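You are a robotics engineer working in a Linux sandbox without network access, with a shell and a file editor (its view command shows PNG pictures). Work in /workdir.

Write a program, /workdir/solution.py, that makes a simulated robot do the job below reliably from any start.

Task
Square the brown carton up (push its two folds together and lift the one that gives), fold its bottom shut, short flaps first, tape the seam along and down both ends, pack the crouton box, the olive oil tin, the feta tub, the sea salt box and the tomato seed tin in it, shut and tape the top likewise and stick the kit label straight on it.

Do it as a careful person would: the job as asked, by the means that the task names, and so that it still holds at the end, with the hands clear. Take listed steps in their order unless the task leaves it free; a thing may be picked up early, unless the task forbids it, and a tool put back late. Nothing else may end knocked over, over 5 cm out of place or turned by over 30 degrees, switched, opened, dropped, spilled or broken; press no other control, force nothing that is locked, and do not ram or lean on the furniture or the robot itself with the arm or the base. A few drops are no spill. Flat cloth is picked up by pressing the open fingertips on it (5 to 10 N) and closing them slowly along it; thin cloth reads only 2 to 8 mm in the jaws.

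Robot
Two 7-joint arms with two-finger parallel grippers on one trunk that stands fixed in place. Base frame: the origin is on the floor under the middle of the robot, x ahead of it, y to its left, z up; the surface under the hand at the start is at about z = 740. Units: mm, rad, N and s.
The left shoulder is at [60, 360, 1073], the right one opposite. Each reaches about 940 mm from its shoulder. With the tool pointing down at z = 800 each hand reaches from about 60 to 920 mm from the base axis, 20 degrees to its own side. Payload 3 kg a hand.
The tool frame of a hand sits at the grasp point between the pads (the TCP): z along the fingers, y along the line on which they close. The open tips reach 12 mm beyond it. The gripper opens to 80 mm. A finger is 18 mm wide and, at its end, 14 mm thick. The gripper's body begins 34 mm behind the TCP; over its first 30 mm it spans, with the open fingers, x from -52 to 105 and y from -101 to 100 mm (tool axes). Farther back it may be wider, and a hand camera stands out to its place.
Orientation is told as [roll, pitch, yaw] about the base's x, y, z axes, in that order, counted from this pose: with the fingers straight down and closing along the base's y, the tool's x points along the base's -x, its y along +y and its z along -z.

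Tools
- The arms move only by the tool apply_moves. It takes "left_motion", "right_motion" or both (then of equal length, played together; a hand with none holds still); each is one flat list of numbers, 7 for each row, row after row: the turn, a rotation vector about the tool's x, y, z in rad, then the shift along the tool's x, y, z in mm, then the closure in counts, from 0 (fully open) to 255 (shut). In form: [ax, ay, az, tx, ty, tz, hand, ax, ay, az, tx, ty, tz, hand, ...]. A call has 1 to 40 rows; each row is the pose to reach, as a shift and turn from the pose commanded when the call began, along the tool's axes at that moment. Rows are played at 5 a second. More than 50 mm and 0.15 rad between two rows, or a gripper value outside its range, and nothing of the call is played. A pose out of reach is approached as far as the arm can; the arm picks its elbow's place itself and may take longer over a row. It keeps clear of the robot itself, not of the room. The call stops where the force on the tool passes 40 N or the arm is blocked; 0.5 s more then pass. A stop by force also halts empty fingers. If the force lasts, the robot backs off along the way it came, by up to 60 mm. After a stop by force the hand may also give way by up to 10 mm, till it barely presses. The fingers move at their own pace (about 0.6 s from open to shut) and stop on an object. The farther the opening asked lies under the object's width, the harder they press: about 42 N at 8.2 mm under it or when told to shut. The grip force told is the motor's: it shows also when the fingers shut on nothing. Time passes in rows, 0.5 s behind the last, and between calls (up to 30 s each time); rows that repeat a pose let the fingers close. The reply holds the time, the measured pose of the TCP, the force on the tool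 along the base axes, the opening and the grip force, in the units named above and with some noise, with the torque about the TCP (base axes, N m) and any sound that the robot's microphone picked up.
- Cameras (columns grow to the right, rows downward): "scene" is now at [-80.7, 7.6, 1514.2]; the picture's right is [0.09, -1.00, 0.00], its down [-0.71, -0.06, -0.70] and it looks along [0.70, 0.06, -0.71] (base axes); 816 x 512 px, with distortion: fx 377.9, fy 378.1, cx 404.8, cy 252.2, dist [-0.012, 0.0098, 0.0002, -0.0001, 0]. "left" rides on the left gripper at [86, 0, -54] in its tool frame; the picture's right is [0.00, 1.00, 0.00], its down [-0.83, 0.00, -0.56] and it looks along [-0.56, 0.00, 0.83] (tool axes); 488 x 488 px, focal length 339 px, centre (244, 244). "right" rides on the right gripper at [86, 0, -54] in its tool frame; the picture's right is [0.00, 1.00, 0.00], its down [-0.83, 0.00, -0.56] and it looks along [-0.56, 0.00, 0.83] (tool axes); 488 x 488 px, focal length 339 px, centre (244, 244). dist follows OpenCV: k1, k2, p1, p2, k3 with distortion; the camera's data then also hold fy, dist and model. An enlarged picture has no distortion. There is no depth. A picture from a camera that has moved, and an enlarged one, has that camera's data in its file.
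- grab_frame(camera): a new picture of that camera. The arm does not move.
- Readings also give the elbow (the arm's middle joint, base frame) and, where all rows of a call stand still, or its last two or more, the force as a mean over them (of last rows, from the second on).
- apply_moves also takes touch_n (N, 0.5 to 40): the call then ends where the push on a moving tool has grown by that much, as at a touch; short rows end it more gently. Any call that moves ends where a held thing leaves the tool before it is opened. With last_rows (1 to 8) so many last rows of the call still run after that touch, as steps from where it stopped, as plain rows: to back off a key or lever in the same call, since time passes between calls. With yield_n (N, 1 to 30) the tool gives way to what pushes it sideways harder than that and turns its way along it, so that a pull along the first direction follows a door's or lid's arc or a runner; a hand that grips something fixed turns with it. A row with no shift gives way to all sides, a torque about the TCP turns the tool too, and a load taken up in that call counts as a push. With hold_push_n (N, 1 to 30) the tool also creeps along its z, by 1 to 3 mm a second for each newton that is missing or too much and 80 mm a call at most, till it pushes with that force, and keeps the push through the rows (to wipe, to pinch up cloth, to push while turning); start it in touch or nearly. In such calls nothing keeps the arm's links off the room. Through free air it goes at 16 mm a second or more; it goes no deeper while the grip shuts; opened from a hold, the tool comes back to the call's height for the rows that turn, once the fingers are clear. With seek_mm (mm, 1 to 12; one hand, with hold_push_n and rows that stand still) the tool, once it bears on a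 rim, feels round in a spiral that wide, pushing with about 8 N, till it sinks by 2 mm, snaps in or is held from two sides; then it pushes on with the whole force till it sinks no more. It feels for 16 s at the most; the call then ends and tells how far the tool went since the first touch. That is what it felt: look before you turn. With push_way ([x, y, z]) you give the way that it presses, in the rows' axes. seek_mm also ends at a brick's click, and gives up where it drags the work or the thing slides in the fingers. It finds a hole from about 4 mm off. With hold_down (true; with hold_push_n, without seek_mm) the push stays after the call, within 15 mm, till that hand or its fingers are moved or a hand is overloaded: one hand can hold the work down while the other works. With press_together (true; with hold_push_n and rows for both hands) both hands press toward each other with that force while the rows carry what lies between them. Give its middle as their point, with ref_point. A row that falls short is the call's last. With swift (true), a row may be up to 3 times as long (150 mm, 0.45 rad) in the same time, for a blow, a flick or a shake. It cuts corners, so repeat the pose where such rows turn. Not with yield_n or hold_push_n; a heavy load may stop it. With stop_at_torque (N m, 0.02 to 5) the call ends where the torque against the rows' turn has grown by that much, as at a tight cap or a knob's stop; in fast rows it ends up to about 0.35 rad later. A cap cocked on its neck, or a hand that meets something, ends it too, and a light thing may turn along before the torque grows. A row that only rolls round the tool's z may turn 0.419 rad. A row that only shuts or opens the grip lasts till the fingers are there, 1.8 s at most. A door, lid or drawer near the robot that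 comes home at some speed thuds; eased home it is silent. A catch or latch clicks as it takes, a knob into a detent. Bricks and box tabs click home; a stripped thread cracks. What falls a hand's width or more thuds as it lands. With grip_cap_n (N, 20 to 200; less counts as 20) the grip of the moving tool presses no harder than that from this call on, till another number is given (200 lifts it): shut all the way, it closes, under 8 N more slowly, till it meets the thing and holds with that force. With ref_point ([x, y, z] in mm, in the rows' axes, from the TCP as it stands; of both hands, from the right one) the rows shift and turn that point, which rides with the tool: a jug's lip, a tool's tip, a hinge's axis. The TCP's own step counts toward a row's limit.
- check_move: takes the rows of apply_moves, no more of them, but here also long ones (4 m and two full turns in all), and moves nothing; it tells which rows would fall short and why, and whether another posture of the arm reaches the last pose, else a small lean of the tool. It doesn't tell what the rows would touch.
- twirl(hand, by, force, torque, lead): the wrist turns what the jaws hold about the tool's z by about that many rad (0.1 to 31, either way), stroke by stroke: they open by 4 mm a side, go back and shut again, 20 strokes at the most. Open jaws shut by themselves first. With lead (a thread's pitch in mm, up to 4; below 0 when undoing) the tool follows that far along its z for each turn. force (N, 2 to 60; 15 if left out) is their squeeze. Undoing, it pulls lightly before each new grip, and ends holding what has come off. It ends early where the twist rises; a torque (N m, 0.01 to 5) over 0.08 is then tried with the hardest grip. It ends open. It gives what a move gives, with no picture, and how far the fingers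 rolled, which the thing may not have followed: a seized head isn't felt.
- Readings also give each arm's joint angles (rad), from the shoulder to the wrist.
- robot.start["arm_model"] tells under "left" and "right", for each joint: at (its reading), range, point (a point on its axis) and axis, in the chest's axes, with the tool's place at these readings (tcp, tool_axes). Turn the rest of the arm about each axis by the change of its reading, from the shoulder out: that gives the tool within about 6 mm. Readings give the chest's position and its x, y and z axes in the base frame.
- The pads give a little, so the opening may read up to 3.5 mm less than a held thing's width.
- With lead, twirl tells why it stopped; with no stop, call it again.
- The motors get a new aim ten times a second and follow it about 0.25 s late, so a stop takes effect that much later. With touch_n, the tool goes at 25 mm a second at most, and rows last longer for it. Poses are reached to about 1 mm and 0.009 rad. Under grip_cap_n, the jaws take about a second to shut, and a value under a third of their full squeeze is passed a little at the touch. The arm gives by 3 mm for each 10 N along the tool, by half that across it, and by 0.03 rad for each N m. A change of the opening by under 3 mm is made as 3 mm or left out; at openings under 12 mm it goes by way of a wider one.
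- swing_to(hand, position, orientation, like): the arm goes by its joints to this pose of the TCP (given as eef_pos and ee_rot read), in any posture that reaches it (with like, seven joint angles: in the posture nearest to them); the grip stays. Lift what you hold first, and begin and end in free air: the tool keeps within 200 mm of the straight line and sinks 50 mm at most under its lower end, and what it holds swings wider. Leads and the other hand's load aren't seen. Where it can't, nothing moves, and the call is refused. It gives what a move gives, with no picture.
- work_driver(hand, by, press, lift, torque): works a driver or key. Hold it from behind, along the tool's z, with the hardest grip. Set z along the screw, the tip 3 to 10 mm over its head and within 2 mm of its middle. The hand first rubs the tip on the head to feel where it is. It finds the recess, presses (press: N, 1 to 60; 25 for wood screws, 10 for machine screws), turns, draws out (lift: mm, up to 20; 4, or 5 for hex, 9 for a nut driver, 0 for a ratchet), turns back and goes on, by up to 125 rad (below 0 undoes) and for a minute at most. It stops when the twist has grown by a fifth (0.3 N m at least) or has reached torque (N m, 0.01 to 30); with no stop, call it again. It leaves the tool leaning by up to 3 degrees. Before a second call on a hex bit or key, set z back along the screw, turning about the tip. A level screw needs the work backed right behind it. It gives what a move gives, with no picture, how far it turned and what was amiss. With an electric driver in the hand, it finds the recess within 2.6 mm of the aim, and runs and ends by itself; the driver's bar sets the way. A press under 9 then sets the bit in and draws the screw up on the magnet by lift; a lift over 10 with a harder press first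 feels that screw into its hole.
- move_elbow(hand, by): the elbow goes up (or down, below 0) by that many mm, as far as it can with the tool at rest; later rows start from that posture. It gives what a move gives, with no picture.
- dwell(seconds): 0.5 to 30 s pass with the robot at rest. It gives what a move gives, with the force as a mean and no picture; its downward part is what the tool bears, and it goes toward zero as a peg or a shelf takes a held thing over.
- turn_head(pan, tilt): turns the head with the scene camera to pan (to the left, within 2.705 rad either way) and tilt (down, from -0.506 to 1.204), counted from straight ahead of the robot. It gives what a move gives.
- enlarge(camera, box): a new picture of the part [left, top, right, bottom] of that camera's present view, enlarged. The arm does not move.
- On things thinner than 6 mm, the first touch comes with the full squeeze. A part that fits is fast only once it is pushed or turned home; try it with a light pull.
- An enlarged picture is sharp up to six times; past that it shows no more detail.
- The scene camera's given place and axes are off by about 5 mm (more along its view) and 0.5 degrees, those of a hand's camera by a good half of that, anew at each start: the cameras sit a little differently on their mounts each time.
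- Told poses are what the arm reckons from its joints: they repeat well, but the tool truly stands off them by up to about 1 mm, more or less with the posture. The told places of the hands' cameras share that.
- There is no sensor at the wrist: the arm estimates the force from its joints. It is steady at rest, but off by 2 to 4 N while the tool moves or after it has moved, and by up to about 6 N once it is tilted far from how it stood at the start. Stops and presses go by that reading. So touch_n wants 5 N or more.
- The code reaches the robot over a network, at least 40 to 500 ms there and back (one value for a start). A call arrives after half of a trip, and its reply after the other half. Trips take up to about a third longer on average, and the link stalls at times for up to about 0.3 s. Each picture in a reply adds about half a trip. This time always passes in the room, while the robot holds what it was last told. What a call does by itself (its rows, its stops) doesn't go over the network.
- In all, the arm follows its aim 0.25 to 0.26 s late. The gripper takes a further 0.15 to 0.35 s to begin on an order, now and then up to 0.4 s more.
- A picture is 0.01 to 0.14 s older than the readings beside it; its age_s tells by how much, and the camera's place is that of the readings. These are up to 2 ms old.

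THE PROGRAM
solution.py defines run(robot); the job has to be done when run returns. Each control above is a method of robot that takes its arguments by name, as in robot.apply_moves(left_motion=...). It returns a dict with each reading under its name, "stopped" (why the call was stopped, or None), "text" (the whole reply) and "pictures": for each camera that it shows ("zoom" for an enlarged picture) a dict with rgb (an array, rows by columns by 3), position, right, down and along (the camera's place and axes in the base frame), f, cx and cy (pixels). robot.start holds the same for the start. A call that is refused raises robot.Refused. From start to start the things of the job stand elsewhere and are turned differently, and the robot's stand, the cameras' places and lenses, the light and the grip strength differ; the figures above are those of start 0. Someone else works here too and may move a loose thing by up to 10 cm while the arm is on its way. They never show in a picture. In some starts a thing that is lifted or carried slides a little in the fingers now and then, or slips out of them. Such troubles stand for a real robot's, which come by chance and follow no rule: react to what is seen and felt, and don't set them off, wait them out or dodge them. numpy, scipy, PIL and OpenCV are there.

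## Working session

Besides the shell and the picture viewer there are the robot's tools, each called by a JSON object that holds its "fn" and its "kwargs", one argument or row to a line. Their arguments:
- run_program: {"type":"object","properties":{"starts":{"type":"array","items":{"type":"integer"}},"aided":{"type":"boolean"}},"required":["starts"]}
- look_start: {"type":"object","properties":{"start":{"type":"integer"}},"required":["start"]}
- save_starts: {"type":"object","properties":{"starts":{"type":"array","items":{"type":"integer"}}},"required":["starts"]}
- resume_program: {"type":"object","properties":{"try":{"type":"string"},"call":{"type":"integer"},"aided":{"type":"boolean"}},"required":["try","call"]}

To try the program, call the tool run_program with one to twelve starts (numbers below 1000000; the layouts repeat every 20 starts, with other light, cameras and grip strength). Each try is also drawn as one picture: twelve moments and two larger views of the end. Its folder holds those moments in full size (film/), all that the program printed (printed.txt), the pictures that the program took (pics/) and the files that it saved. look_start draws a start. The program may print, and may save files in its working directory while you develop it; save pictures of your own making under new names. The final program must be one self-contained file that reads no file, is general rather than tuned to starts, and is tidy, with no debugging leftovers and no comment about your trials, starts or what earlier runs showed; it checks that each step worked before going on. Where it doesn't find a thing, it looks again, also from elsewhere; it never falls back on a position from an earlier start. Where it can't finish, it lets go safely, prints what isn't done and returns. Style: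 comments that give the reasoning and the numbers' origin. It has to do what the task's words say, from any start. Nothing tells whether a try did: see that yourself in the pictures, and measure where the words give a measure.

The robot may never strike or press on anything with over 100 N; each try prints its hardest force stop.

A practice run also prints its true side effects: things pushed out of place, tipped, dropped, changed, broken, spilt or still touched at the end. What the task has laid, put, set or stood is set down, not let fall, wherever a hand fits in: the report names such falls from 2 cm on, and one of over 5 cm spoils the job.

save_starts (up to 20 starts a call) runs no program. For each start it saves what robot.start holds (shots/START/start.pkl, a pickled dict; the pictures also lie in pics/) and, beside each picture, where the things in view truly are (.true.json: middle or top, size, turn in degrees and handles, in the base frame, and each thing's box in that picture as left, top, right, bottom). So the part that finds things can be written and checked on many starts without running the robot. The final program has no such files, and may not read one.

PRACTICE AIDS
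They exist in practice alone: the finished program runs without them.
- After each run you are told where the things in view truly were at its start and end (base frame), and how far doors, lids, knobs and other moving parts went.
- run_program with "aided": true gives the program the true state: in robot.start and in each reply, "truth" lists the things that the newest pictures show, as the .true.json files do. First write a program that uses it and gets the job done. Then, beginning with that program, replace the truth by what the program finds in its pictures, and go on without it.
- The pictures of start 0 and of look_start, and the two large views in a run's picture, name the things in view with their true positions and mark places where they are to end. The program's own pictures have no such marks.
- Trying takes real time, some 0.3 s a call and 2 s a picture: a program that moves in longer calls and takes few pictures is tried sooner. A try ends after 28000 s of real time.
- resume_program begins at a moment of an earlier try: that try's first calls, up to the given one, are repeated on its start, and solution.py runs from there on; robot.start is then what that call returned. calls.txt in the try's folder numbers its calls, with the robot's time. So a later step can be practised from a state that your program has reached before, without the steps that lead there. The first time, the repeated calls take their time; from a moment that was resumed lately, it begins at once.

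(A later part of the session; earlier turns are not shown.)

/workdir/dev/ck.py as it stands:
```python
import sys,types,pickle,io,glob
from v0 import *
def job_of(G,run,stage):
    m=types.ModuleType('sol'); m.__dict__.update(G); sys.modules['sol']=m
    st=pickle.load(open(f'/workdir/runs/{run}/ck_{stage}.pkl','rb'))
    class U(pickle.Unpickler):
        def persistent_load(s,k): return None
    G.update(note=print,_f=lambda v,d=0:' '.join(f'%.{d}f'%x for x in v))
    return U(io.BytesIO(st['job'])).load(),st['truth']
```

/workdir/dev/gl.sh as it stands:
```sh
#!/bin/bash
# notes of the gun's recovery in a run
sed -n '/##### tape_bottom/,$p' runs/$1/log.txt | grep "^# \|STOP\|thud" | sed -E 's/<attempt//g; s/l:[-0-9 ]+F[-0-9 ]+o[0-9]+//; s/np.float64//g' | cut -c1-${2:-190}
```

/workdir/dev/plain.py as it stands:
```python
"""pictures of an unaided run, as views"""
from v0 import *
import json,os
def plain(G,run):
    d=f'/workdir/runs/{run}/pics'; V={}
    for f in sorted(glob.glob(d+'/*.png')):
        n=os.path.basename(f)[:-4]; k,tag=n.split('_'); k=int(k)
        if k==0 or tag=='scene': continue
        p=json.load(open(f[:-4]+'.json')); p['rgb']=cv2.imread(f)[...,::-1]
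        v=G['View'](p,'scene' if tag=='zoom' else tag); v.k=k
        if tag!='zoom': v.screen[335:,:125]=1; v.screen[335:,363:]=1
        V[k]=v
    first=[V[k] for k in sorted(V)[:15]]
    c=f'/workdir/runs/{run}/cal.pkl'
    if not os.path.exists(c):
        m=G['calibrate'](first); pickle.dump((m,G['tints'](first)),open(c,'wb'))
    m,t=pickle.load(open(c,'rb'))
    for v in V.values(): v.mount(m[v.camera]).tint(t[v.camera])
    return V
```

{"fn": "run_program", "kwargs": {
  "starts": [0,1,2,3,5,11,12,13],
  "aided": true
}}

```text
start 0: the program ran to its end; ended at 759 s after 482 calls; force stops 0; side effects: none; picture: runs/107_start0/film.png
truly, at the start (base frame, mm): brown carton middle [610.0, 75.0, 742.0], turned -96.0 degrees; crouton box middle [492.0, 321.0, 760.0], turned -22.0 degrees; brown carton inside top [565.0, 80.0, 828.0], turned -96.0 degrees; olive oil tin middle [587.0, 469.0, 756.0], turned -142.0 degrees; feta tub middle [619.0, 351.0, 758.0], turned -16.0 degrees; sea salt box middle [459.0, 484.0, 756.0], turned -13.0 degrees; tomato seed tin middle [615.0, -459.0, 751.0], turned -80.0 degrees; kit label middle [745.0, 386.0, 815.0], turned -123.0 degrees; brown carton back bottom flap middle [499.0, -84.0, 752.0], turned to 0.0 degrees (shut 90.0, open 0.0); brown carton right bottom flap middle [499.0, -120.0, 745.0], turned to -0.0 degrees (shut 90.0, open 0.0); brown carton back wall middle [592.0, -94.0, 752.0], turned to 178.0 degrees (shut 90.0, open 0.0); brown carton front bottom flap middle [516.0, 85.0, 742.0], turned to 0.0 degrees (shut 90.0, open 0.0); brown carton left bottom flap middle [524.0, 119.0, 749.0], turned to 0.0 degrees (shut 90.0, open 0.0); folded green t-shirt middle [566.0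, 685.0, 771.0], turned -89.0 degrees; brown carton left wall middle [613.0, 110.0, 749.0], turned to 2.0 degrees (shut 90.0, open 0.0); brown carton back top flap middle [686.0, -103.0, 752.0], turned to 0.0 degrees (shut 90.0, open 0.0)
truly, at the end (base frame, mm): brown carton middle [457.0, 88.0, 876.0], turned -77.0 degrees; crouton box middle [492.0, 321.0, 760.0], turned -22.0 degrees; brown carton inside top [542.0, 107.0, 921.0], turned -77.0 degrees; olive oil tin middle [587.0, 469.0, 756.0], turned -142.0 degrees; feta tub middle [619.0, 351.0, 758.0], turned -16.0 degrees; sea salt box middle [459.0, 484.0, 756.0], turned -13.0 degrees; tomato seed tin middle [615.0, -459.0, 751.0], turned -80.0 degrees; kit label middle [745.0, 386.0, 815.0], turned -123.0 degrees; brown carton right bottom flap middle [560.0, 31.0, 923.0], turned to 90.0 degrees (shut 90.0, open 0.0); brown carton left bottom flap middle [524.0, 184.0, 923.0], turned to 90.0 degrees (shut 90.0, open 0.0); brown carton right wall middle [570.0, -11.0, 876.0], turned to 89.9 degrees (shut 90.0, open 0.0); brown carton left wall middle [515.0, 226.0, 876.0], turned to 89.9 degrees (shut 90.0, open 0.0); brown carton back bottom flap middle [585.0, 117.0, 927.0], turned to 90.3 degrees (shut 90.0, open 0.0); brown carton front bottom flap middle [499.0, 98.0, 927.0], turned to 90.2 degrees (shut 90.0, open 0.0); brown carton back wall middle [627.0, 127.0, 876.0], turned to 90.1 degrees (shut 90.0, open 0.0); brown carton right top flap middle [569.0, -11.0, 787.0], turned to 0.7 degrees (shut 90.0, open 0.0)
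truly, parts that move: brown carton back bottom flap turns from 90 (shut) to 0 (open) degrees: 0 at the start, 0 to 90.3 on the way, 90.3 at the end; brown carton right bottom flap turns from 90 (shut) to 0 (open) degrees: -0 at the start, -0 to 100.7 on the way, 90 at the end; brown carton back wall turns from 90 (shut) to 0 (open) degrees: 178 at the start, 45 to 178 on the way, 90.1 at the end; brown carton front bottom flap turns from 90 (shut) to 0 (open) degrees: 0 at the start, 0 to 90.3 on the way, 90.2 at the end; brown carton left bottom flap turns from 90 (shut) to 0 (open) degrees: 0 at the start, 0 to 102.4 on the way, 90 at the end; brown carton left wall turns from 90 (shut) to 0 (open) degrees: 2 at the start, 2 to 135 on the way, 89.9 at the end; brown carton back top flap turns from 90 (shut) to 0 (open) degrees: 0 at the start, 0 to 2.5 on the way, 1.2 at the end; brown carton right wall turns from 90 (shut) to 0 (open) degrees: 2 at the start, 2 to 135 on the way, 89.9 at the end
calls 481 refused 1 t 758.2 wall 899

start 1: the program ran to its end; ended at 631 s after 319 calls; force stops 0; side effects: none; picture: runs/107_start1/film.png
truly, at the start (base frame, mm): brown carton middle [510.0, 135.0, 742.0], turned -79.0 degrees; crouton box middle [337.0, 300.0, 760.0], turned -90.0 degrees; brown carton inside top [467.0, 127.0, 828.0], turned -79.0 degrees; olive oil tin middle [407.0, 422.0, 756.0], turned 167.0 degrees; feta tub middle [436.0, 326.0, 758.0], turned 173.0 degrees; sea salt box middle [517.0, 467.0, 756.0], turned 128.0 degrees; tomato seed tin middle [409.0, -481.0, 751.0], turned 133.0 degrees; kit label middle [630.0, 371.0, 815.0], turned -110.0 degrees; brown carton back wall middle [543.0, -31.0, 752.0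], turned to 178.0 degrees (shut 90.0, open 0.0); brown carton back bottom flap middle [451.0, -50.0, 752.0], turned to 0.0 degrees (shut 90.0, open 0.0); brown carton back top flap middle [635.0, -13.0, 752.0], turned to 0.0 degrees (shut 90.0, open 0.0); brown carton front bottom flap middle [418.0, 117.0, 742.0], turned to 0.0 degrees (shut 90.0, open 0.0); brown carton left wall middle [504.0, 170.0, 749.0], turned to 2.0 degrees (shut 90.0, open 0.0); brown carton front top flap middle [602.0, 153.0, 742.0], turned to 0.0 degrees (shut 90.0, open 0.0); brown carton left bottom flap middle [415.0, 152.0, 749.0], turned to 0.0 degrees (shut 90.0, open 0.0); brown carton left top flap middle [592.0, 187.0, 749.0], turned to 0.0 degrees (shut 90.0, open 0.0)
truly, at the end (base frame, mm): brown carton middle [467.0, -40.0, 876.0], turned -69.0 degrees; crouton box middle [337.0, 300.0, 760.0], turned -90.0 degrees; olive oil tin middle [407.0, 422.0, 756.0], turned 167.0 degrees; feta tub middle [436.0, 326.0, 758.0], turned 173.0 degrees; sea salt box middle [517.0, 467.0, 756.0], turned 128.0 degrees; tomato seed tin middle [409.0, -481.0, 751.0], turned 133.0 degrees; kit label middle [630.0, 371.0, 815.0], turned -110.0 degrees; brown carton left wall middle [504.0, 105.0, 876.0], turned to 89.9 degrees (shut 90.0, open 0.0); brown carton front bottom flap middle [498.0, -28.0, 955.0], turned to 50.6 degrees (shut 90.0, open 0.0); brown carton left bottom flap middle [520.0, 65.0, 925.0], turned to 87.3 degrees (shut 90.0, open 0.0); green tape gun middle [385.0, -295.0, 786.0], turned -19.0 degrees; brown carton right bottom flap middle [576.0, -82.0, 925.0], turned to 87.3 degrees (shut 90.0, open 0.0); brown carton right wall middle [591.0, -123.0, 876.0], turned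 to 89.9 degrees (shut 90.0, open 0.0); brown carton left top flap middle [504.0, 105.0, 787.0], turned to 0.0 degrees (shut 90.0, open 0.0); brown carton front top flap middle [466.0, -40.0, 783.0], turned to -0.7 degrees (shut 90.0, open 0.0); brown carton back bottom flap middle [599.0, 11.0, 957.0], turned to 46.8 degrees (shut 90.0, open 0.0)
truly, parts that move: brown carton back wall turns from 90 (shut) to 0 (open) degrees: 178 at the start, 45 to 178 on the way, 90.1 at the end; brown carton back bottom flap turns from 90 (shut) to 0 (open) degrees: 0 at the start, -0.5 to 90.3 on the way, 46.8 at the end; brown carton back top flap turns from 90 (shut) to 0 (open) degrees: 0 at the start, 0 to 2.3 on the way, 1.3 at the end; brown carton front bottom flap turns from 90 (shut) to 0 (open) degrees: 0 at the start, -0.5 to 90.3 on the way, 50.6 at the end; brown carton left wall turns from 90 (shut) to 0 (open) degrees: 2 at the start, 2 to 135 on the way, 89.9 at the end; brown carton front top flap turns from 90 (shut) to 0 (open) degrees: 0 at the start, -1.6 to 0.3 on the way, -0.7 at the end; brown carton left bottom flap turns from 90 (shut) to 0 (open) degrees: 0 at the start, -0.2 to 101.6 on the way, 87.3 at the end; brown carton left top flap turns from 90 (shut) to 0 (open) degrees: 0 at the start, 0 to 0 on the way, 0 at the end
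FAILED in tape_bottom call 309 Unfinished('cannot find the tape gun') ['attempt:1856', 'tape:3004', 'attempt:1856', 'both:3003', 'put_gun_back:2498', 'take_gun:2482', 'find_again:1906', 'search:1899']
calls 310 refused 9 t 616.7 wall 773

start 2: the program ran to its end; ended at 878 s after 540 calls; force stops 0; side effects: none; picture: runs/107_start2/film.png
truly, at the start (base frame, mm): crouton box middle [381.0, 219.0, 760.0], turned -172.0 degrees; brown carton inside top [424.0, 55.0, 828.0], turned -90.0 degrees; olive oil tin middle [372.0, 395.0, 756.0], turned -105.0 degrees; feta tub middle [470.0, 442.0, 758.0], turned 61.0 degrees; sea salt box middle [500.0, 321.0, 756.0], turned -105.0 degrees; tomato seed tin middle [444.0, -480.0, 751.0], turned -121.0 degrees; kit label middle [604.0, 300.0, 815.0], turned -90.0 degrees; brown carton back wall middle [469.0, -115.0, 752.0], turned to 178.0 degrees (shut 90.0, open 0.0); brown carton back top flap middle [563.0, -115.0, 752.0], turned to 0.0 degrees (shut 90.0, open 0.0); brown carton back bottom flap middle [375.0, -115.0, 752.0], turned to 0.0 degrees (shut 90.0, open 0.0); brown carton left wall middle [469.0, 90.0, 749.0], turned to 2.0 degrees (shut 90.0, open 0.0); brown carton front top flap middle [563.0, 55.0, 742.0], turned to 0.0 degrees (shut 90.0, open 0.0); brown carton left top flap middle [559.0, 90.0, 749.0], turned to 0.0 degrees (shut 90.0, open 0.0); brown carton front bottom flap middle [375.0, 55.0, 742.0], turned to 0.0 degrees (shut 90.0, open 0.0); brown carton left bottom flap middle [379.0, 90.0, 749.0], turned to 0.0 degrees (shut 90.0, open 0.0); label feeder middle [630.0, 300.0, 777.0], turned -90.0 degrees
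truly, at the end (base frame, mm): brown carton middle [509.0, -49.0, 876.0], turned -68.0 degrees; crouton box middle [381.0, 219.0, 760.0], turned -172.0 degrees; olive oil tin middle [372.0, 395.0, 756.0], turned -105.0 degrees; feta tub middle [470.0, 442.0, 758.0], turned 61.0 degrees; sea salt box middle [500.0, 321.0, 756.0], turned -105.0 degrees; tomato seed tin middle [383.0, -516.0, 751.0], turned -137.0 degrees; kit label middle [604.0, 300.0, 815.0], turned -90.0 degrees; brown carton right wall middle [635.0, -129.0, 876.0], turned to 90.1 degrees (shut 90.0, open 0.0); green tape gun middle [751.0, -266.0, 769.0], turned 122.0 degrees; brown carton right bottom flap middle [619.0, -89.0, 925.0], turned to 87.5 degrees (shut 90.0, open 0.0); brown carton right top flap middle [635.0, -129.0, 787.0], turned to 0.0 degrees (shut 90.0, open 0.0); leaflet middle [872.0, -52.0, 873.0], turned -84.0 degrees; brown carton back bottom flap middle [641.0, 5.0, 957.0], turned to 46.3 degrees (shut 90.0, open 0.0); brown carton back wall middle [670.0, 17.0, 876.0], turned to 89.9 degrees (shut 90.0, open 0.0); brown carton front bottom flap middle [540.0, -36.0, 955.0], turned to 50.6 degrees (shut 90.0, open 0.0); brown carton front top flap middle [509.0, -49.0, 783.0], turned to 0.1 degrees (shut 90.0, open 0.0)
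truly, parts that move: brown carton back wall turns from 90 (shut) to 0 (open) degrees: 178 at the start, 45 to 178 on the way, 89.9 at the end; brown carton back top flap turns from 90 (shut) to 0 (open) degrees: 0 at the start, 0 to 2.7 on the way, 1.7 at the end; brown carton back bottom flap turns from 90 (shut) to 0 (open) degrees: 0 at the start, -0.6 to 90.3 on the way, 46.3 at the end; brown carton left wall turns from 90 (shut) to 0 (open) degrees: 2 at the start, 2 to 135 on the way, 90.1 at the end; brown carton front top flap turns from 90 (shut) to 0 (open) degrees: 0 at the start, -1.2 to 0.3 on the way, 0.1 at the end; brown carton left top flap turns from 90 (shut) to 0 (open) degrees: 0 at the start, 0 to 0 on the way, 0 at the end; brown carton front bottom flap turns from 90 (shut) to 0 (open) degrees: 0 at the start, 0 to 90.3 on the way, 50.6 at the end; brown carton left bottom flap turns from 90 (shut) to 0 (open) degrees: 0 at the start, 0 to 98.9 on the way, 87.2 at the end
FAILED in tape_bottom call 537 Unfinished('cannot pick up the tape gun') ['attempt:1856', 'tape:3004', 'attempt:1856', 'both:3003', 'put_gun_back:2498', 'take_gun:2492']
calls 538 refused 2 t 877.6 wall 960

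start 3: the program ran to its end; ended at 441 s after 265 calls; force stops 0; side effects: none; picture: runs/107_start3/film.png
truly, at the start (base frame, mm): brown carton middle [474.0, 64.0, 742.0], turned -72.0 degrees; crouton box middle [367.0, 305.0, 760.0], turned 94.0 degrees; brown carton inside top [432.0, 50.0, 828.0], turned -72.0 degrees; olive oil tin middle [340.0, 504.0, 756.0], turned 75.0 degrees; feta tub middle [682.0, 144.0, 758.0], turned -105.0 degrees; sea salt box middle [514.0, 451.0, 756.0], turned 94.0 degrees; tomato seed tin middle [341.0, -470.0, 751.0], turned -102.0 degrees; kit label middle [624.0, 312.0, 815.0], turned -86.0 degrees; brown carton back wall middle [528.0, -97.0, 752.0], turned to 178.0 degrees (shut 90.0, open 0.0); brown carton back bottom flap middle [439.0, -126.0, 752.0], turned to 0.0 degrees (shut 90.0, open 0.0); brown carton back top flap middle [617.0, -67.0, 752.0], turned to 0.0 degrees (shut 90.0, open 0.0); brown carton front bottom flap middle [385.0, 35.0, 742.0], turned to 0.0 degrees (shut 90.0, open 0.0); brown carton left wall middle [463.0, 98.0, 749.0], turned to 2.0 degrees (shut 90.0, open 0.0); brown carton left bottom flap middle [378.0, 69.0, 749.0], turned to 0.0 degrees (shut 90.0, open 0.0); label feeder middle [650.0, 314.0, 777.0], turned -86.0 degrees; brown carton front top flap middle [563.0, 94.0, 742.0], turned to 0.0 degrees (shut 90.0, open 0.0)
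truly, at the end (base frame, mm): brown carton middle [490.0, 23.0, 876.0], turned -65.0 degrees; crouton box middle [367.0, 305.0, 760.0], turned 94.0 degrees; olive oil tin middle [340.0, 504.0, 756.0], turned 75.0 degrees; feta tub middle [494.0, 324.0, 758.0], turned -165.0 degrees; sea salt box middle [514.0, 451.0, 756.0], turned 94.0 degrees; tomato seed tin middle [341.0, -470.0, 751.0], turned -102.0 degrees; kit label middle [624.0, 312.0, 815.0], turned -86.0 degrees; green tape gun middle [789.0, -246.0, 769.0], turned 141.0 degrees; brown carton right wall middle [620.0, -50.0, 876.0], turned to 90.1 degrees (shut 90.0, open 0.0); leaflet middle [863.0, 25.0, 873.0], turned -82.0 degrees; brown carton right top flap middle [620.0, -49.0, 787.0], turned to 1.0 degrees (shut 90.0, open 0.0); brown carton right bottom flap middle [602.0, -11.0, 925.0], turned to 87.5 degrees (shut 90.0, open 0.0); folded green t-shirt middle [466.0, 685.0, 771.0], turned -89.0 degrees; folded green t-shirt middle [469.0, 690.0, 750.0], turned -91.0 degrees; chive seedling middle [594.0, -608.0, 794.0], turned -90.0 degrees; brown carton back wall middle [647.0, 98.0, 876.0], turned to 89.9 degrees (shut 90.0, open 0.0)
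truly, parts that move: brown carton back wall turns from 90 (shut) to 0 (open) degrees: 178 at the start, 45 to 178 on the way, 89.9 at the end; brown carton back bottom flap turns from 90 (shut) to 0 (open) degrees: 0 at the start, -0.5 to 90.3 on the way, 46 at the end; brown carton back top flap turns from 90 (shut) to 0 (open) degrees: 0 at the start, 0 to 2.6 on the way, 2.6 at the end; brown carton front bottom flap turns from 90 (shut) to 0 (open) degrees: 0 at the start, 0 to 90.3 on the way, 50.3 at the end; brown carton left wall turns from 90 (shut) to 0 (open) degrees: 2 at the start, 2 to 135 on the way, 90.1 at the end; brown carton left bottom flap turns from 90 (shut) to 0 (open) degrees: 0 at the start, -0.2 to 99.4 on the way, 87.2 at the end; brown carton front top flap turns from 90 (shut) to 0 (open) degrees: 0 at the start, -0.9 to 1.3 on the way, -0.2 at the end; brown carton right bottom flap turns from 90 (shut) to 0 (open) degrees: -0 at the start, -0.4 to 100.3 on the way, 87.5 at the end
FAILED in tape_bottom call 264 Unfinished('cannot pick up the tape gun') ['attempt:1856', 'tape:3004', 'attempt:1856', 'both:3003', 'put_gun_back:2498', 'take_gun:2492']
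calls 265 refused 0 t 440.2 wall 546

start 5: the program ran to its end; ended at 1160 s after 551 calls; force stops 0; side effects: none; picture: runs/107_start5/film.png
truly, at the start (base frame, mm): brown carton middle [441.0, 158.0, 742.0], turned -83.0 degrees; crouton box middle [444.0, 377.0, 760.0], turned -10.0 degrees; brown carton inside top [396.0, 153.0, 828.0], turned -83.0 degrees; olive oil tin middle [410.0, 487.0, 756.0], turned -56.0 degrees; feta tub middle [586.0, 334.0, 758.0], turned 7.0 degrees; sea salt box middle [511.0, 492.0, 756.0], turned 11.0 degrees; tomato seed tin middle [452.0, -438.0, 751.0], turned -84.0 degrees; kit label middle [633.0, 450.0, 815.0], turned -90.0 degrees; brown carton back wall middle [460.0, -11.0, 752.0], turned to 178.0 degrees (shut 90.0, open 0.0); brown carton back top flap middle [553.0, 0.0, 752.0], turned to 0.0 degrees (shut 90.0, open 0.0); label feeder middle [659.0, 451.0, 777.0], turned -90.0 degrees; brown carton back bottom flap middle [367.0, -22.0, 752.0], turned to 0.0 degrees (shut 90.0, open 0.0); brown carton front top flap middle [534.0, 169.0, 742.0], turned to 0.0 degrees (shut 90.0, open 0.0); brown carton left wall middle [437.0, 193.0, 749.0], turned to 2.0 degrees (shut 90.0, open 0.0); brown carton left top flap middle [526.0, 203.0, 749.0], turned to 0.0 degrees (shut 90.0, open 0.0); brown carton front bottom flap middle [348.0, 147.0, 742.0], turned to 0.0 degrees (shut 90.0, open 0.0)
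truly, at the end (base frame, mm): brown carton middle [465.0, 22.0, 876.0], turned -77.0 degrees; crouton box middle [444.0, 377.0, 760.0], turned -10.0 degrees; brown carton inside top [549.0, 42.0, 921.0], turned -77.0 degrees; olive oil tin middle [410.0, 487.0, 756.0], turned -56.0 degrees; feta tub middle [586.0, 334.0, 758.0], turned 7.0 degrees; sea salt box middle [511.0, 492.0, 756.0], turned 11.0 degrees; tomato seed tin middle [452.0, -438.0, 751.0], turned -84.0 degrees; kit label middle [633.0, 450.0, 815.0], turned -90.0 degrees; brown carton left bottom flap middle [531.0, 118.0, 923.0], turned to 90.0 degrees (shut 90.0, open 0.0); brown carton right bottom flap middle [568.0, -35.0, 923.0], turned to 90.0 degrees (shut 90.0, open 0.0); brown carton left wall middle [521.0, 160.0, 876.0], turned to 89.9 degrees (shut 90.0, open 0.0); brown carton right wall middle [578.0, -77.0, 876.0], turned to 89.9 degrees (shut 90.0, open 0.0); brown carton back bottom flap middle [592.0, 52.0, 927.0], turned to 90.3 degrees (shut 90.0, open 0.0); brown carton front bottom flap middle [507.0, 32.0, 927.0], turned to 90.2 degrees (shut 90.0, open 0.0); brown carton back wall middle [634.0, 62.0, 876.0], turned to 90.1 degrees (shut 90.0, open 0.0); brown carton left top flap middle [521.0, 160.0, 787.0], turned to 0.0 degrees (shut 90.0, open 0.0)
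truly, parts that move: brown carton back wall turns from 90 (shut) to 0 (open) degrees: 178 at the start, 45 to 178 on the way, 90.1 at the end; brown carton back top flap turns from 90 (shut) to 0 (open) degrees: 0 at the start, 0 to 2.4 on the way, 1.1 at the end; brown carton back bottom flap turns from 90 (shut) to 0 (open) degrees: 0 at the start, 0 to 90.3 on the way, 90.3 at the end; brown carton front top flap turns from 90 (shut) to 0 (open) degrees: 0 at the start, -1.4 to 0.9 on the way, 0 at the end; brown carton left wall turns from 90 (shut) to 0 (open) degrees: 2 at the start, 2 to 135 on the way, 89.9 at the end; brown carton left top flap turns from 90 (shut) to 0 (open) degrees: 0 at the start, 0 to 0 on the way, 0 at the end; brown carton front bottom flap turns from 90 (shut) to 0 (open) degrees: 0 at the start, -0.2 to 90.3 on the way, 90.2 at the end; brown carton left bottom flap turns from 90 (shut) to 0 (open) degrees: 0 at the start, -0.3 to 101.2 on the way, 90 at the end
calls 551 refused 0 t 1156.9 wall 1183

start 11: the program ran to its end; ended at 438 s after 234 calls; force stops 1, the hardest at 64 N; side effects: none; picture: runs/107_start11/film.png
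truly, at the start (base frame, mm): brown carton middle [419.0, 105.0, 742.0], turned -90.0 degrees; crouton box middle [413.0, 291.0, 760.0], turned 168.0 degrees; brown carton inside top [374.0, 105.0, 828.0], turned -90.0 degrees; olive oil tin middle [321.0, 483.0, 756.0], turned -131.0 degrees; feta tub middle [496.0, 473.0, 758.0], turned -54.0 degrees; sea salt box middle [609.0, 171.0, 756.0], turned 27.0 degrees; tomato seed tin middle [381.0, -463.0, 751.0], turned 57.0 degrees; kit label middle [554.0, 350.0, 815.0], turned -90.0 degrees; label feeder middle [580.0, 350.0, 777.0], turned -90.0 degrees; leaflet middle [793.0, -10.0, 873.0], turned -90.0 degrees; folded green t-shirt middle [416.0, 685.0, 771.0], turned -89.0 degrees; folded green t-shirt middle [419.0, 689.0, 750.0], turned -91.0 degrees; brown carton back top flap middle [513.0, -65.0, 752.0], turned to 0.0 degrees (shut 90.0, open 0.0); brown carton front top flap middle [513.0, 105.0, 742.0], turned to 0.0 degrees (shut 90.0, open 0.0); brown carton left top flap middle [509.0, 140.0, 749.0], turned to 0.0 degrees (shut 90.0, open 0.0); brown carton left wall middle [419.0, 140.0, 749.0], turned to 2.0 degrees (shut 90.0, open 0.0)
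truly, at the end (base frame, mm): brown carton middle [457.0, -59.0, 876.0], turned -62.0 degrees; crouton box middle [413.0, 291.0, 760.0], turned 168.0 degrees; olive oil tin middle [321.0, 483.0, 756.0], turned -131.0 degrees; feta tub middle [496.0, 473.0, 758.0], turned -54.0 degrees; sea salt box middle [609.0, 171.0, 756.0], turned 27.0 degrees; tomato seed tin middle [381.0, -463.0, 751.0], turned 57.0 degrees; kit label middle [554.0, 350.0, 815.0], turned -90.0 degrees; brown carton front bottom flap middle [486.0, -43.0, 954.0], turned to 51.0 degrees (shut 90.0, open 0.0); brown carton left wall middle [476.0, 90.0, 876.0], turned to 90.1 degrees (shut 90.0, open 0.0); brown carton left bottom flap middle [496.0, 52.0, 925.0], turned to 87.3 degrees (shut 90.0, open 0.0); brown carton right bottom flap middle [570.0, -87.0, 925.0], turned to 87.5 degrees (shut 90.0, open 0.0); brown carton left top flap middle [476.0, 90.0, 787.0], turned to 0.0 degrees (shut 90.0, open 0.0); brown carton right wall middle [591.0, -125.0, 876.0], turned to 90.1 degrees (shut 90.0, open 0.0); brown carton front top flap middle [457.0, -59.0, 783.0], turned to -0.3 degrees (shut 90.0, open 0.0); brown carton back bottom flap middle [582.0, 8.0, 957.0], turned to 46.6 degrees (shut 90.0, open 0.0); brown carton right top flap middle [591.0, -125.0, 787.0], turned to -0.0 degrees (shut 90.0, open 0.0)
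truly, parts that move: brown carton back top flap turns from 90 (shut) to 0 (open) degrees: 0 at the start, 0 to 0 on the way, 0 at the end; brown carton front top flap turns from 90 (shut) to 0 (open) degrees: 0 at the start, -2.7 to 0.2 on the way, -0.3 at the end; brown carton left top flap turns from 90 (shut) to 0 (open) degrees: 0 at the start, 0 to 0 on the way, 0 at the end; brown carton left wall turns from 90 (shut) to 0 (open) degrees: 2 at the start, 2 to 135 on the way, 90.1 at the end; brown carton left bottom flap turns from 90 (shut) to 0 (open) degrees: 0 at the start, -0.1 to 103.7 on the way, 87.3 at the end; brown carton front bottom flap turns from 90 (shut) to 0 (open) degrees: 0 at the start, -0.1 to 90.3 on the way, 51 at the end; brown carton right wall turns from 90 (shut) to 0 (open) degrees: 2 at the start, 2 to 135 on the way, 90.1 at the end; brown carton right top flap turns from 90 (shut) to 0 (open) degrees: -0 at the start, -0 to -0 on the way, -0 at the end
FAILED in tape_bottom call 228 Unfinished('cannot find the tape gun') ['attempt:1856', 'tape:3004', 'attempt:1856', 'both:3003', 'put_gun_back:2498', 'take_gun:2482', 'find_again:1906', 'search:1899']
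calls 229 refused 5 t 425.9 wall 635

start 12: the program ran to its end; ended at 965 s after 548 calls; force stops 0; side effects: none; picture: runs/107_start12/film.png
truly, at the start (base frame, mm): brown carton middle [619.0, 55.0, 742.0], turned -90.0 degrees; crouton box middle [534.0, 260.0, 760.0], turned 0.0 degrees; brown carton inside top [574.0, 55.0, 828.0], turned -90.0 degrees; olive oil tin middle [655.0, 313.0, 756.0], turned -93.0 degrees; feta tub middle [575.0, 447.0, 758.0], turned -165.0 degrees; sea salt box middle [730.0, 203.0, 756.0], turned -1.0 degrees; tomato seed tin middle [470.0, -521.0, 751.0], turned 21.0 degrees; kit label middle [754.0, 300.0, 815.0], turned -90.0 degrees; brown carton back wall middle [619.0, -115.0, 752.0], turned to 178.0 degrees (shut 90.0, open 0.0); brown carton back top flap middle [713.0, -115.0, 752.0], turned to 0.0 degrees (shut 90.0, open 0.0); brown carton back bottom flap middle [525.0, -115.0, 752.0], turned to 0.0 degrees (shut 90.0, open 0.0); brown carton right bottom flap middle [529.0, -150.0, 745.0], turned to -0.0 degrees (shut 90.0, open 0.0); green tape gun middle [648.0, -356.0, 769.0], turned 2.0 degrees; brown carton front top flap middle [713.0, 55.0, 742.0], turned to 0.0 degrees (shut 90.0, open 0.0); brown carton left wall middle [619.0, 90.0, 749.0], turned to 2.0 degrees (shut 90.0, open 0.0); brown carton front bottom flap middle [525.0, 55.0, 742.0], turned to 0.0 degrees (shut 90.0, open 0.0)
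truly, at the end (base frame, mm): brown carton middle [490.0, -15.0, 876.0], turned -68.0 degrees; crouton box middle [534.0, 260.0, 760.0], turned 0.0 degrees; olive oil tin middle [655.0, 313.0, 756.0], turned -93.0 degrees; feta tub middle [575.0, 447.0, 758.0], turned -165.0 degrees; sea salt box middle [730.0, 205.0, 756.0], turned 0.0 degrees; tomato seed tin middle [470.0, -521.0, 751.0], turned 21.0 degrees; kit label middle [754.0, 300.0, 815.0], turned -90.0 degrees; brown carton left wall middle [526.0, 130.0, 876.0], turned to 89.9 degrees (shut 90.0, open 0.0); brown carton left bottom flap middle [542.0, 90.0, 925.0], turned to 87.3 degrees (shut 90.0, open 0.0); brown carton front bottom flap middle [521.0, -3.0, 955.0], turned to 50.2 degrees (shut 90.0, open 0.0); brown carton left top flap middle [526.0, 130.0, 787.0], turned to 0.1 degrees (shut 90.0, open 0.0); brown carton right bottom flap middle [600.0, -56.0, 925.0], turned to 87.3 degrees (shut 90.0, open 0.0); brown carton right wall middle [616.0, -96.0, 876.0], turned to 89.9 degrees (shut 90.0, open 0.0); brown carton back bottom flap middle [623.0, 38.0, 957.0], turned to 46.3 degrees (shut 90.0, open 0.0); brown carton front top flap middle [490.0, -15.0, 783.0], turned to -0.4 degrees (shut 90.0, open 0.0); brown carton back wall middle [652.0, 49.0, 876.0], turned to 90.1 degrees (shut 90.0, open 0.0)
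truly, parts that move: brown carton back wall turns from 90 (shut) to 0 (open) degrees: 178 at the start, 45 to 178 on the way, 90.1 at the end; brown carton back top flap turns from 90 (shut) to 0 (open) degrees: 0 at the start, 0 to 2.7 on the way, 1.3 at the end; brown carton back bottom flap turns from 90 (shut) to 0 (open) degrees: 0 at the start, -0.3 to 90.3 on the way, 46.3 at the end; brown carton right bottom flap turns from 90 (shut) to 0 (open) degrees: -0 at the start, -0.2 to 100.3 on the way, 87.3 at the end; brown carton front top flap turns from 90 (shut) to 0 (open) degrees: 0 at the start, -1.3 to 0.9 on the way, -0.4 at the end; brown carton left wall turns from 90 (shut) to 0 (open) degrees: 2 at the start, 2 to 135 on the way, 89.9 at the end; brown carton front bottom flap turns from 90 (shut) to 0 (open) degrees: 0 at the start, -0.1 to 90.3 on the way, 50.2 at the end; brown carton left bottom flap turns from 90 (shut) to 0 (open) degrees: 0 at the start, 0 to 97.5 on the way, 87.3 at the end
FAILED in tape_bottom call 547 Unfinished('cannot find the tape gun') ['attempt:1856', 'tape:3004', 'attempt:1856', 'both:3003', 'put_gun_back:2498', 'take_gun:2482', 'find_again:1906', 'search:1899']
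calls 548 refused 0 t 950.8 wall 1140

start 13: the program ran to its end; ended at 803 s after 445 calls; force stops 0; side effects: none; picture: runs/107_start13/film.png
truly, at the start (base frame, mm): brown carton middle [469.0, 5.0, 742.0], turned -90.0 degrees; crouton box middle [374.0, 187.0, 760.0], turned 36.0 degrees; brown carton inside top [424.0, 5.0, 828.0], turned -90.0 degrees; olive oil tin middle [361.0, 344.0, 756.0], turned -58.0 degrees; feta tub middle [463.0, 369.0, 758.0], turned -172.0 degrees; sea salt box middle [513.0, 194.0, 756.0], turned 99.0 degrees; tomato seed tin middle [400.0, -553.0, 751.0], turned 172.0 degrees; kit label middle [604.0, 250.0, 815.0], turned -90.0 degrees; label feeder middle [630.0, 250.0, 777.0], turned -90.0 degrees; brown carton back wall middle [469.0, -165.0, 752.0], turned to 178.0 degrees (shut 90.0, open 0.0); brown carton left wall middle [469.0, 40.0, 749.0], turned to 2.0 degrees (shut 90.0, open 0.0); brown carton back top flap middle [563.0, -165.0, 752.0], turned to 0.0 degrees (shut 90.0, open 0.0); brown carton front top flap middle [563.0, 5.0, 742.0], turned to 0.0 degrees (shut 90.0, open 0.0); brown carton back bottom flap middle [375.0, -165.0, 752.0], turned to 0.0 degrees (shut 90.0, open 0.0); brown carton left top flap middle [559.0, 40.0, 749.0], turned to 0.0 degrees (shut 90.0, open 0.0); brown carton front bottom flap middle [375.0, 5.0, 742.0], turned to 0.0 degrees (shut 90.0, open 0.0)
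truly, at the end (base frame, mm): brown carton middle [456.0, -25.0, 876.0], turned -61.0 degrees; crouton box middle [621.0, 400.0, 760.0], turned 66.0 degrees; olive oil tin middle [361.0, 344.0, 756.0], turned -58.0 degrees; feta tub middle [463.0, 369.0, 758.0], turned -172.0 degrees; sea salt box middle [513.0, 195.0, 756.0], turned 99.0 degrees; tomato seed tin middle [398.0, -568.0, 751.0], turned 177.0 degrees; kit label middle [604.0, 250.0, 815.0], turned -90.0 degrees; brown carton left wall middle [473.0, 124.0, 876.0], turned to 90.1 degrees (shut 90.0, open 0.0); brown carton left bottom flap middle [494.0, 86.0, 925.0], turned to 87.2 degrees (shut 90.0, open 0.0); brown carton front bottom flap middle [485.0, -9.0, 955.0], turned to 50.6 degrees (shut 90.0, open 0.0); brown carton left top flap middle [473.0, 124.0, 787.0], turned to 0.3 degrees (shut 90.0, open 0.0); brown carton right bottom flap middle [570.0, -52.0, 925.0], turned to 87.5 degrees (shut 90.0, open 0.0); brown carton back bottom flap middle [581.0, 45.0, 957.0], turned to 46.0 degrees (shut 90.0, open 0.0); brown carton right wall middle [591.0, -89.0, 876.0], turned to 90.1 degrees (shut 90.0, open 0.0); brown carton front top flap middle [456.0, -25.0, 783.0], turned to -0.2 degrees (shut 90.0, open 0.0); brown carton back wall middle [608.0, 60.0, 876.0], turned to 89.9 degrees (shut 90.0, open 0.0)
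truly, parts that move: brown carton back wall turns from 90 (shut) to 0 (open) degrees: 178 at the start, 45 to 178 on the way, 89.9 at the end; brown carton left wall turns from 90 (shut) to 0 (open) degrees: 2 at the start, 2 to 135 on the way, 90.1 at the end; brown carton back top flap turns from 90 (shut) to 0 (open) degrees: 0 at the start, 0 to 1.4 on the way, 1.4 at the end; brown carton front top flap turns from 90 (shut) to 0 (open) degrees: 0 at the start, -2 to 0.4 on the way, -0.2 at the end; brown carton back bottom flap turns from 90 (shut) to 0 (open) degrees: 0 at the start, 0 to 90.3 on the way, 46 at the end; brown carton left top flap turns from 90 (shut) to 0 (open) degrees: 0 at the start, 0 to 0.3 on the way, 0.3 at the end; brown carton front bottom flap turns from 90 (shut) to 0 (open) degrees: 0 at the start, -0.3 to 90.3 on the way, 50.6 at the end; brown carton right wall turns from 90 (shut) to 0 (open) degrees: 2 at the start, 2 to 135 on the way, 90.1 at the end
FAILED in tape_bottom call 441 Unfinished('cannot find the tape gun') ['attempt:1856', 'tape:3004', 'attempt:1856', 'both:3003', 'put_gun_back:2498', 'take_gun:2482', 'find_again:1906', 'search:1899']
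calls 442 refused 3 t 790.5 wall 968
```

```bash
cd /workdir
for s in 0 1 2 3 5 11 12 13; do echo "== $s"; dev/gl.sh 107_start$s 130 | grep -v "^# carton\|^# wall\|^# held\|AGAIN both (right\|gun grip\|gun off\|^# corner\|^# top\|^# end\|^# -[0-9]\|refit" | sed -E 's/\[\(.*//; s/_take<.*<tape//; s/ F [-0-9 ]+ o0//' | awk '!(p==$0){print} {p=$0}' | tail -14; done
```

```text
== 0
# gun 585 -286 769 0 0 0 true [586.0, -286.0, 769.0] 1.0 0
# #### drop
264  t433.0  r:589 -149 1182 heard: thud [brown at 458 89 876 y-77 t90 d38]
# gun 766 -354 769 0 0 82 true [773.0, -353.0, 769.0] 95.0 0
# gun 774 -352 769 0 0 95 true [773.0, -353.0, 769.0] 95.0 0
# #### home -3 1 0 1.0 0
# gun 585 -286 769 0 0 0 true [582.0, -285.0, 769.0] 1.0 0
# #### drop
334  t541.2  r:589 -109 1183 heard: thud
# gun 685 -237 769 0 0 75 true [689.0, -237.0, 769.0] 83.0 0
# gun 690 -236 769 0 0 83 true [689.0, -237.0, 769.0] 83.0 0
# #### home -2 1 0 1.0 0
# gun 585 -286 769 0 0 0 true [583.0, -285.0, 769.0] 1.0 0
# taped 1.00 1.00 1.00 0.69 0.52 0.68
== 1
# gun 465 -285 769 0 0 6 true [466.0, -285.0, 769.0] 5.0 0
# #### drop
# gun 733 -318 765 -180 -4 -114 true [732.0, -317.0, 767.0] -114.0 176
# carry gun right 2 
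# gun 399 -210 765 178 -7 1 true [397.0, -210.0, 767.0] 0.0 175
# carry gun right 2 
# FAILED in tape_bottom call 309 Unfinished('cannot find the tape gun') ['attempt:1856', 'tape:3004', 'attempt:1856', 'both:3003',
== 2
# drag gun 720 -241 810 -78 -78 0
# gun 874 -401 769 0 0 -57 true [751.0, -266.0, 769.0] 122.0 0
# carry gun right 0 
# gun 749 -266 769 0 0 122 true [751.0, -266.0, 769.0] 122.0 0
# carry gun right 0 []
# carry gun left 0 []
# drag gun 721 -240 810 -78 -78 0
# gun 863 -385 769 0 0 -58 true [751.0, -266.0, 769.0] 122.0 0
# carry gun right 0 
# gun 750 -266 769 0 0 122 true [751.0, -266.0, 769.0] 122.0 0
# carry gun right 0 []
# carry gun left 0 []
# drag gun 722 -240 810 -78 -78 0
# FAILED in tape_bottom call 537 Unfinished('cannot pick up the tape gun') ['attempt:1856', 'tape:3004', 'attempt:1856', 'both:300
== 3
# carry gun right 0 
# gun 789 -243 769 0 0 141 true [789.0, -246.0, 769.0] 141.0 0
# carry gun right 0 []
# carry gun left 0 []
# drag gun 754 -228 810 -78 -78 0
# gun 786 -251 769 0 0 128 true [789.0, -246.0, 769.0] 141.0 0
# carry gun right 0 
# gun 789 -243 769 0 0 141 true [789.0, -246.0, 769.0] 141.0 0
# carry gun right 0 []
# carry gun left 0 []
# drag gun 754 -228 810 -78 -78 0
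# gun 786 -250 769 0 0 129 true [789.0, -246.0, 769.0] 141.0 0
# carry gun right 0 
# FAILED in tape_bottom call 264 Unfinished('cannot pick up the tape gun') ['attempt:1856', 'tape:3004', 'attempt:1856', 'both:300
== 5
# gun 589 -223 816 -87 27 58 true [589.0, -223.0, 817.0] 59.0 90
# carry gun right 3 
321 move<carry_gun<take_gun<put_gun_back<both<tape t694.9  r:577 -291 840 F 2 0 -5 o34 STOP stopped in row 5 (right hand): the for
# gun 604 -276 769 0 0 7 true [606.0, -276.0, 769.0] 8.0 0
# #### home 2 0 0 5.0 0
# gun 629 -267 769 0 0 5 true [631.0, -267.0, 769.0] 5.0 0
# #### drop
379  t809.5  r:623 -229 1112 heard: thud [tape at 790 -308 769 y115 t0]
# gun 789 -308 769 0 0 115 true [790.0, -308.0, 769.0] 115.0 0
# carry gun right 0 
# gun 627 -268 769 0 0 5 true [628.0, -268.0, 769.0] 5.0 0
# #### home 1 0 0 5.0 0
# gun 629 -267 769 0 0 5 true [630.0, -267.0, 769.0] 5.0 0
# taped 1.00 1.00 1.00 0.75 0.47 0.63
== 11
# gun 449 -306 769 0 0 2 true [448.0, -306.0, 769.0] 2.0 0
# #### drop
172  t313.4  r:748 -380 1045 heard: thud [tape at 795 -425 827 y180 t90]
# FAILED in tape_bottom call 228 Unfinished('cannot find the tape gun') ['attempt:1856', 'tape:3004', 'attempt:1856', 'both:3003',
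== 12
# #### home -1 -1 0 2.0 0
# gun 649 -356 769 0 0 2 true [648.0, -357.0, 769.0] 2.0 0
# #### drop
# gun 634 -273 769 0 0 -57 true [635.0, -272.0, 769.0] -57.0 0
# carry gun right 0 
# gun 651 -355 769 0 0 2 true [649.0, -355.0, 769.0] 2.0 0
# #### home -0 -0 0 2.0 0
# gun 649 -356 769 0 0 2 true [649.0, -356.0, 769.0] 2.0 0
# #### drop
460  t783.3  r:676 -251 1068 heard: thud [tape at 792 -338 767 y162 t176]
# gun 788 -346 768 176 -3 161 true [791.0, -346.0, 768.0] 161.0 174
# carry gun right 2 
490 swing<travel<go<carry_gun<take_gun<put_gun_back<both<tape t830.8  r:718 -377 908 heard: thud STOP stopped (right
# FAILED in tape_bottom call 547 Unfinished('cannot find the tape gun') ['attempt:1856', 'tape:3004', 'attempt:1856', 'both:3003',
== 13
234  t423.8  r:646 -218 1183 heard: thud [brown at 456 -25 876 y-61 t90 d38]
# gun 666 -454 767 175 -2 127 true [665.0, -454.0, 767.0] 126.0 176
# carry gun right 2 
# gun 432 -394 791 -90 -21 71 true [431.0, -394.0, 789.0] 70.0 90
# carry gun right 3 
293 move<carry_gun<take_gun<put_gun_back<both<tape t524.3  r:446 -430 853 F -0 1 -4 o34 STOP stopped in row 3 (right hand): the fo
# gun 464 -421 769 0 0 30 true [463.0, -421.0, 769.0] 29.0 0
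# #### home -1 1 0 2.0 0
# gun 499 -408 769 0 0 2 true [498.0, -407.0, 769.0] 2.0 0
348 move<nudge<grasp_gun<take_gun<_trip<both<tape t609.7  r:465 -428 884 STOP stopped in row 5 (right hand): the held 
# gun 489 -437 769 0 0 15 true [488.0, -437.0, 769.0] 15.0 0
# #### drop
384  t671.3  r:602 -211 995 heard: thud [tape at 671 -196 767 y-87 t176]
# FAILED in tape_bottom call 441 Unfinished('cannot find the tape gun') ['attempt:1856', 'tape:3004', 'attempt:1856', 'both:3003',
```

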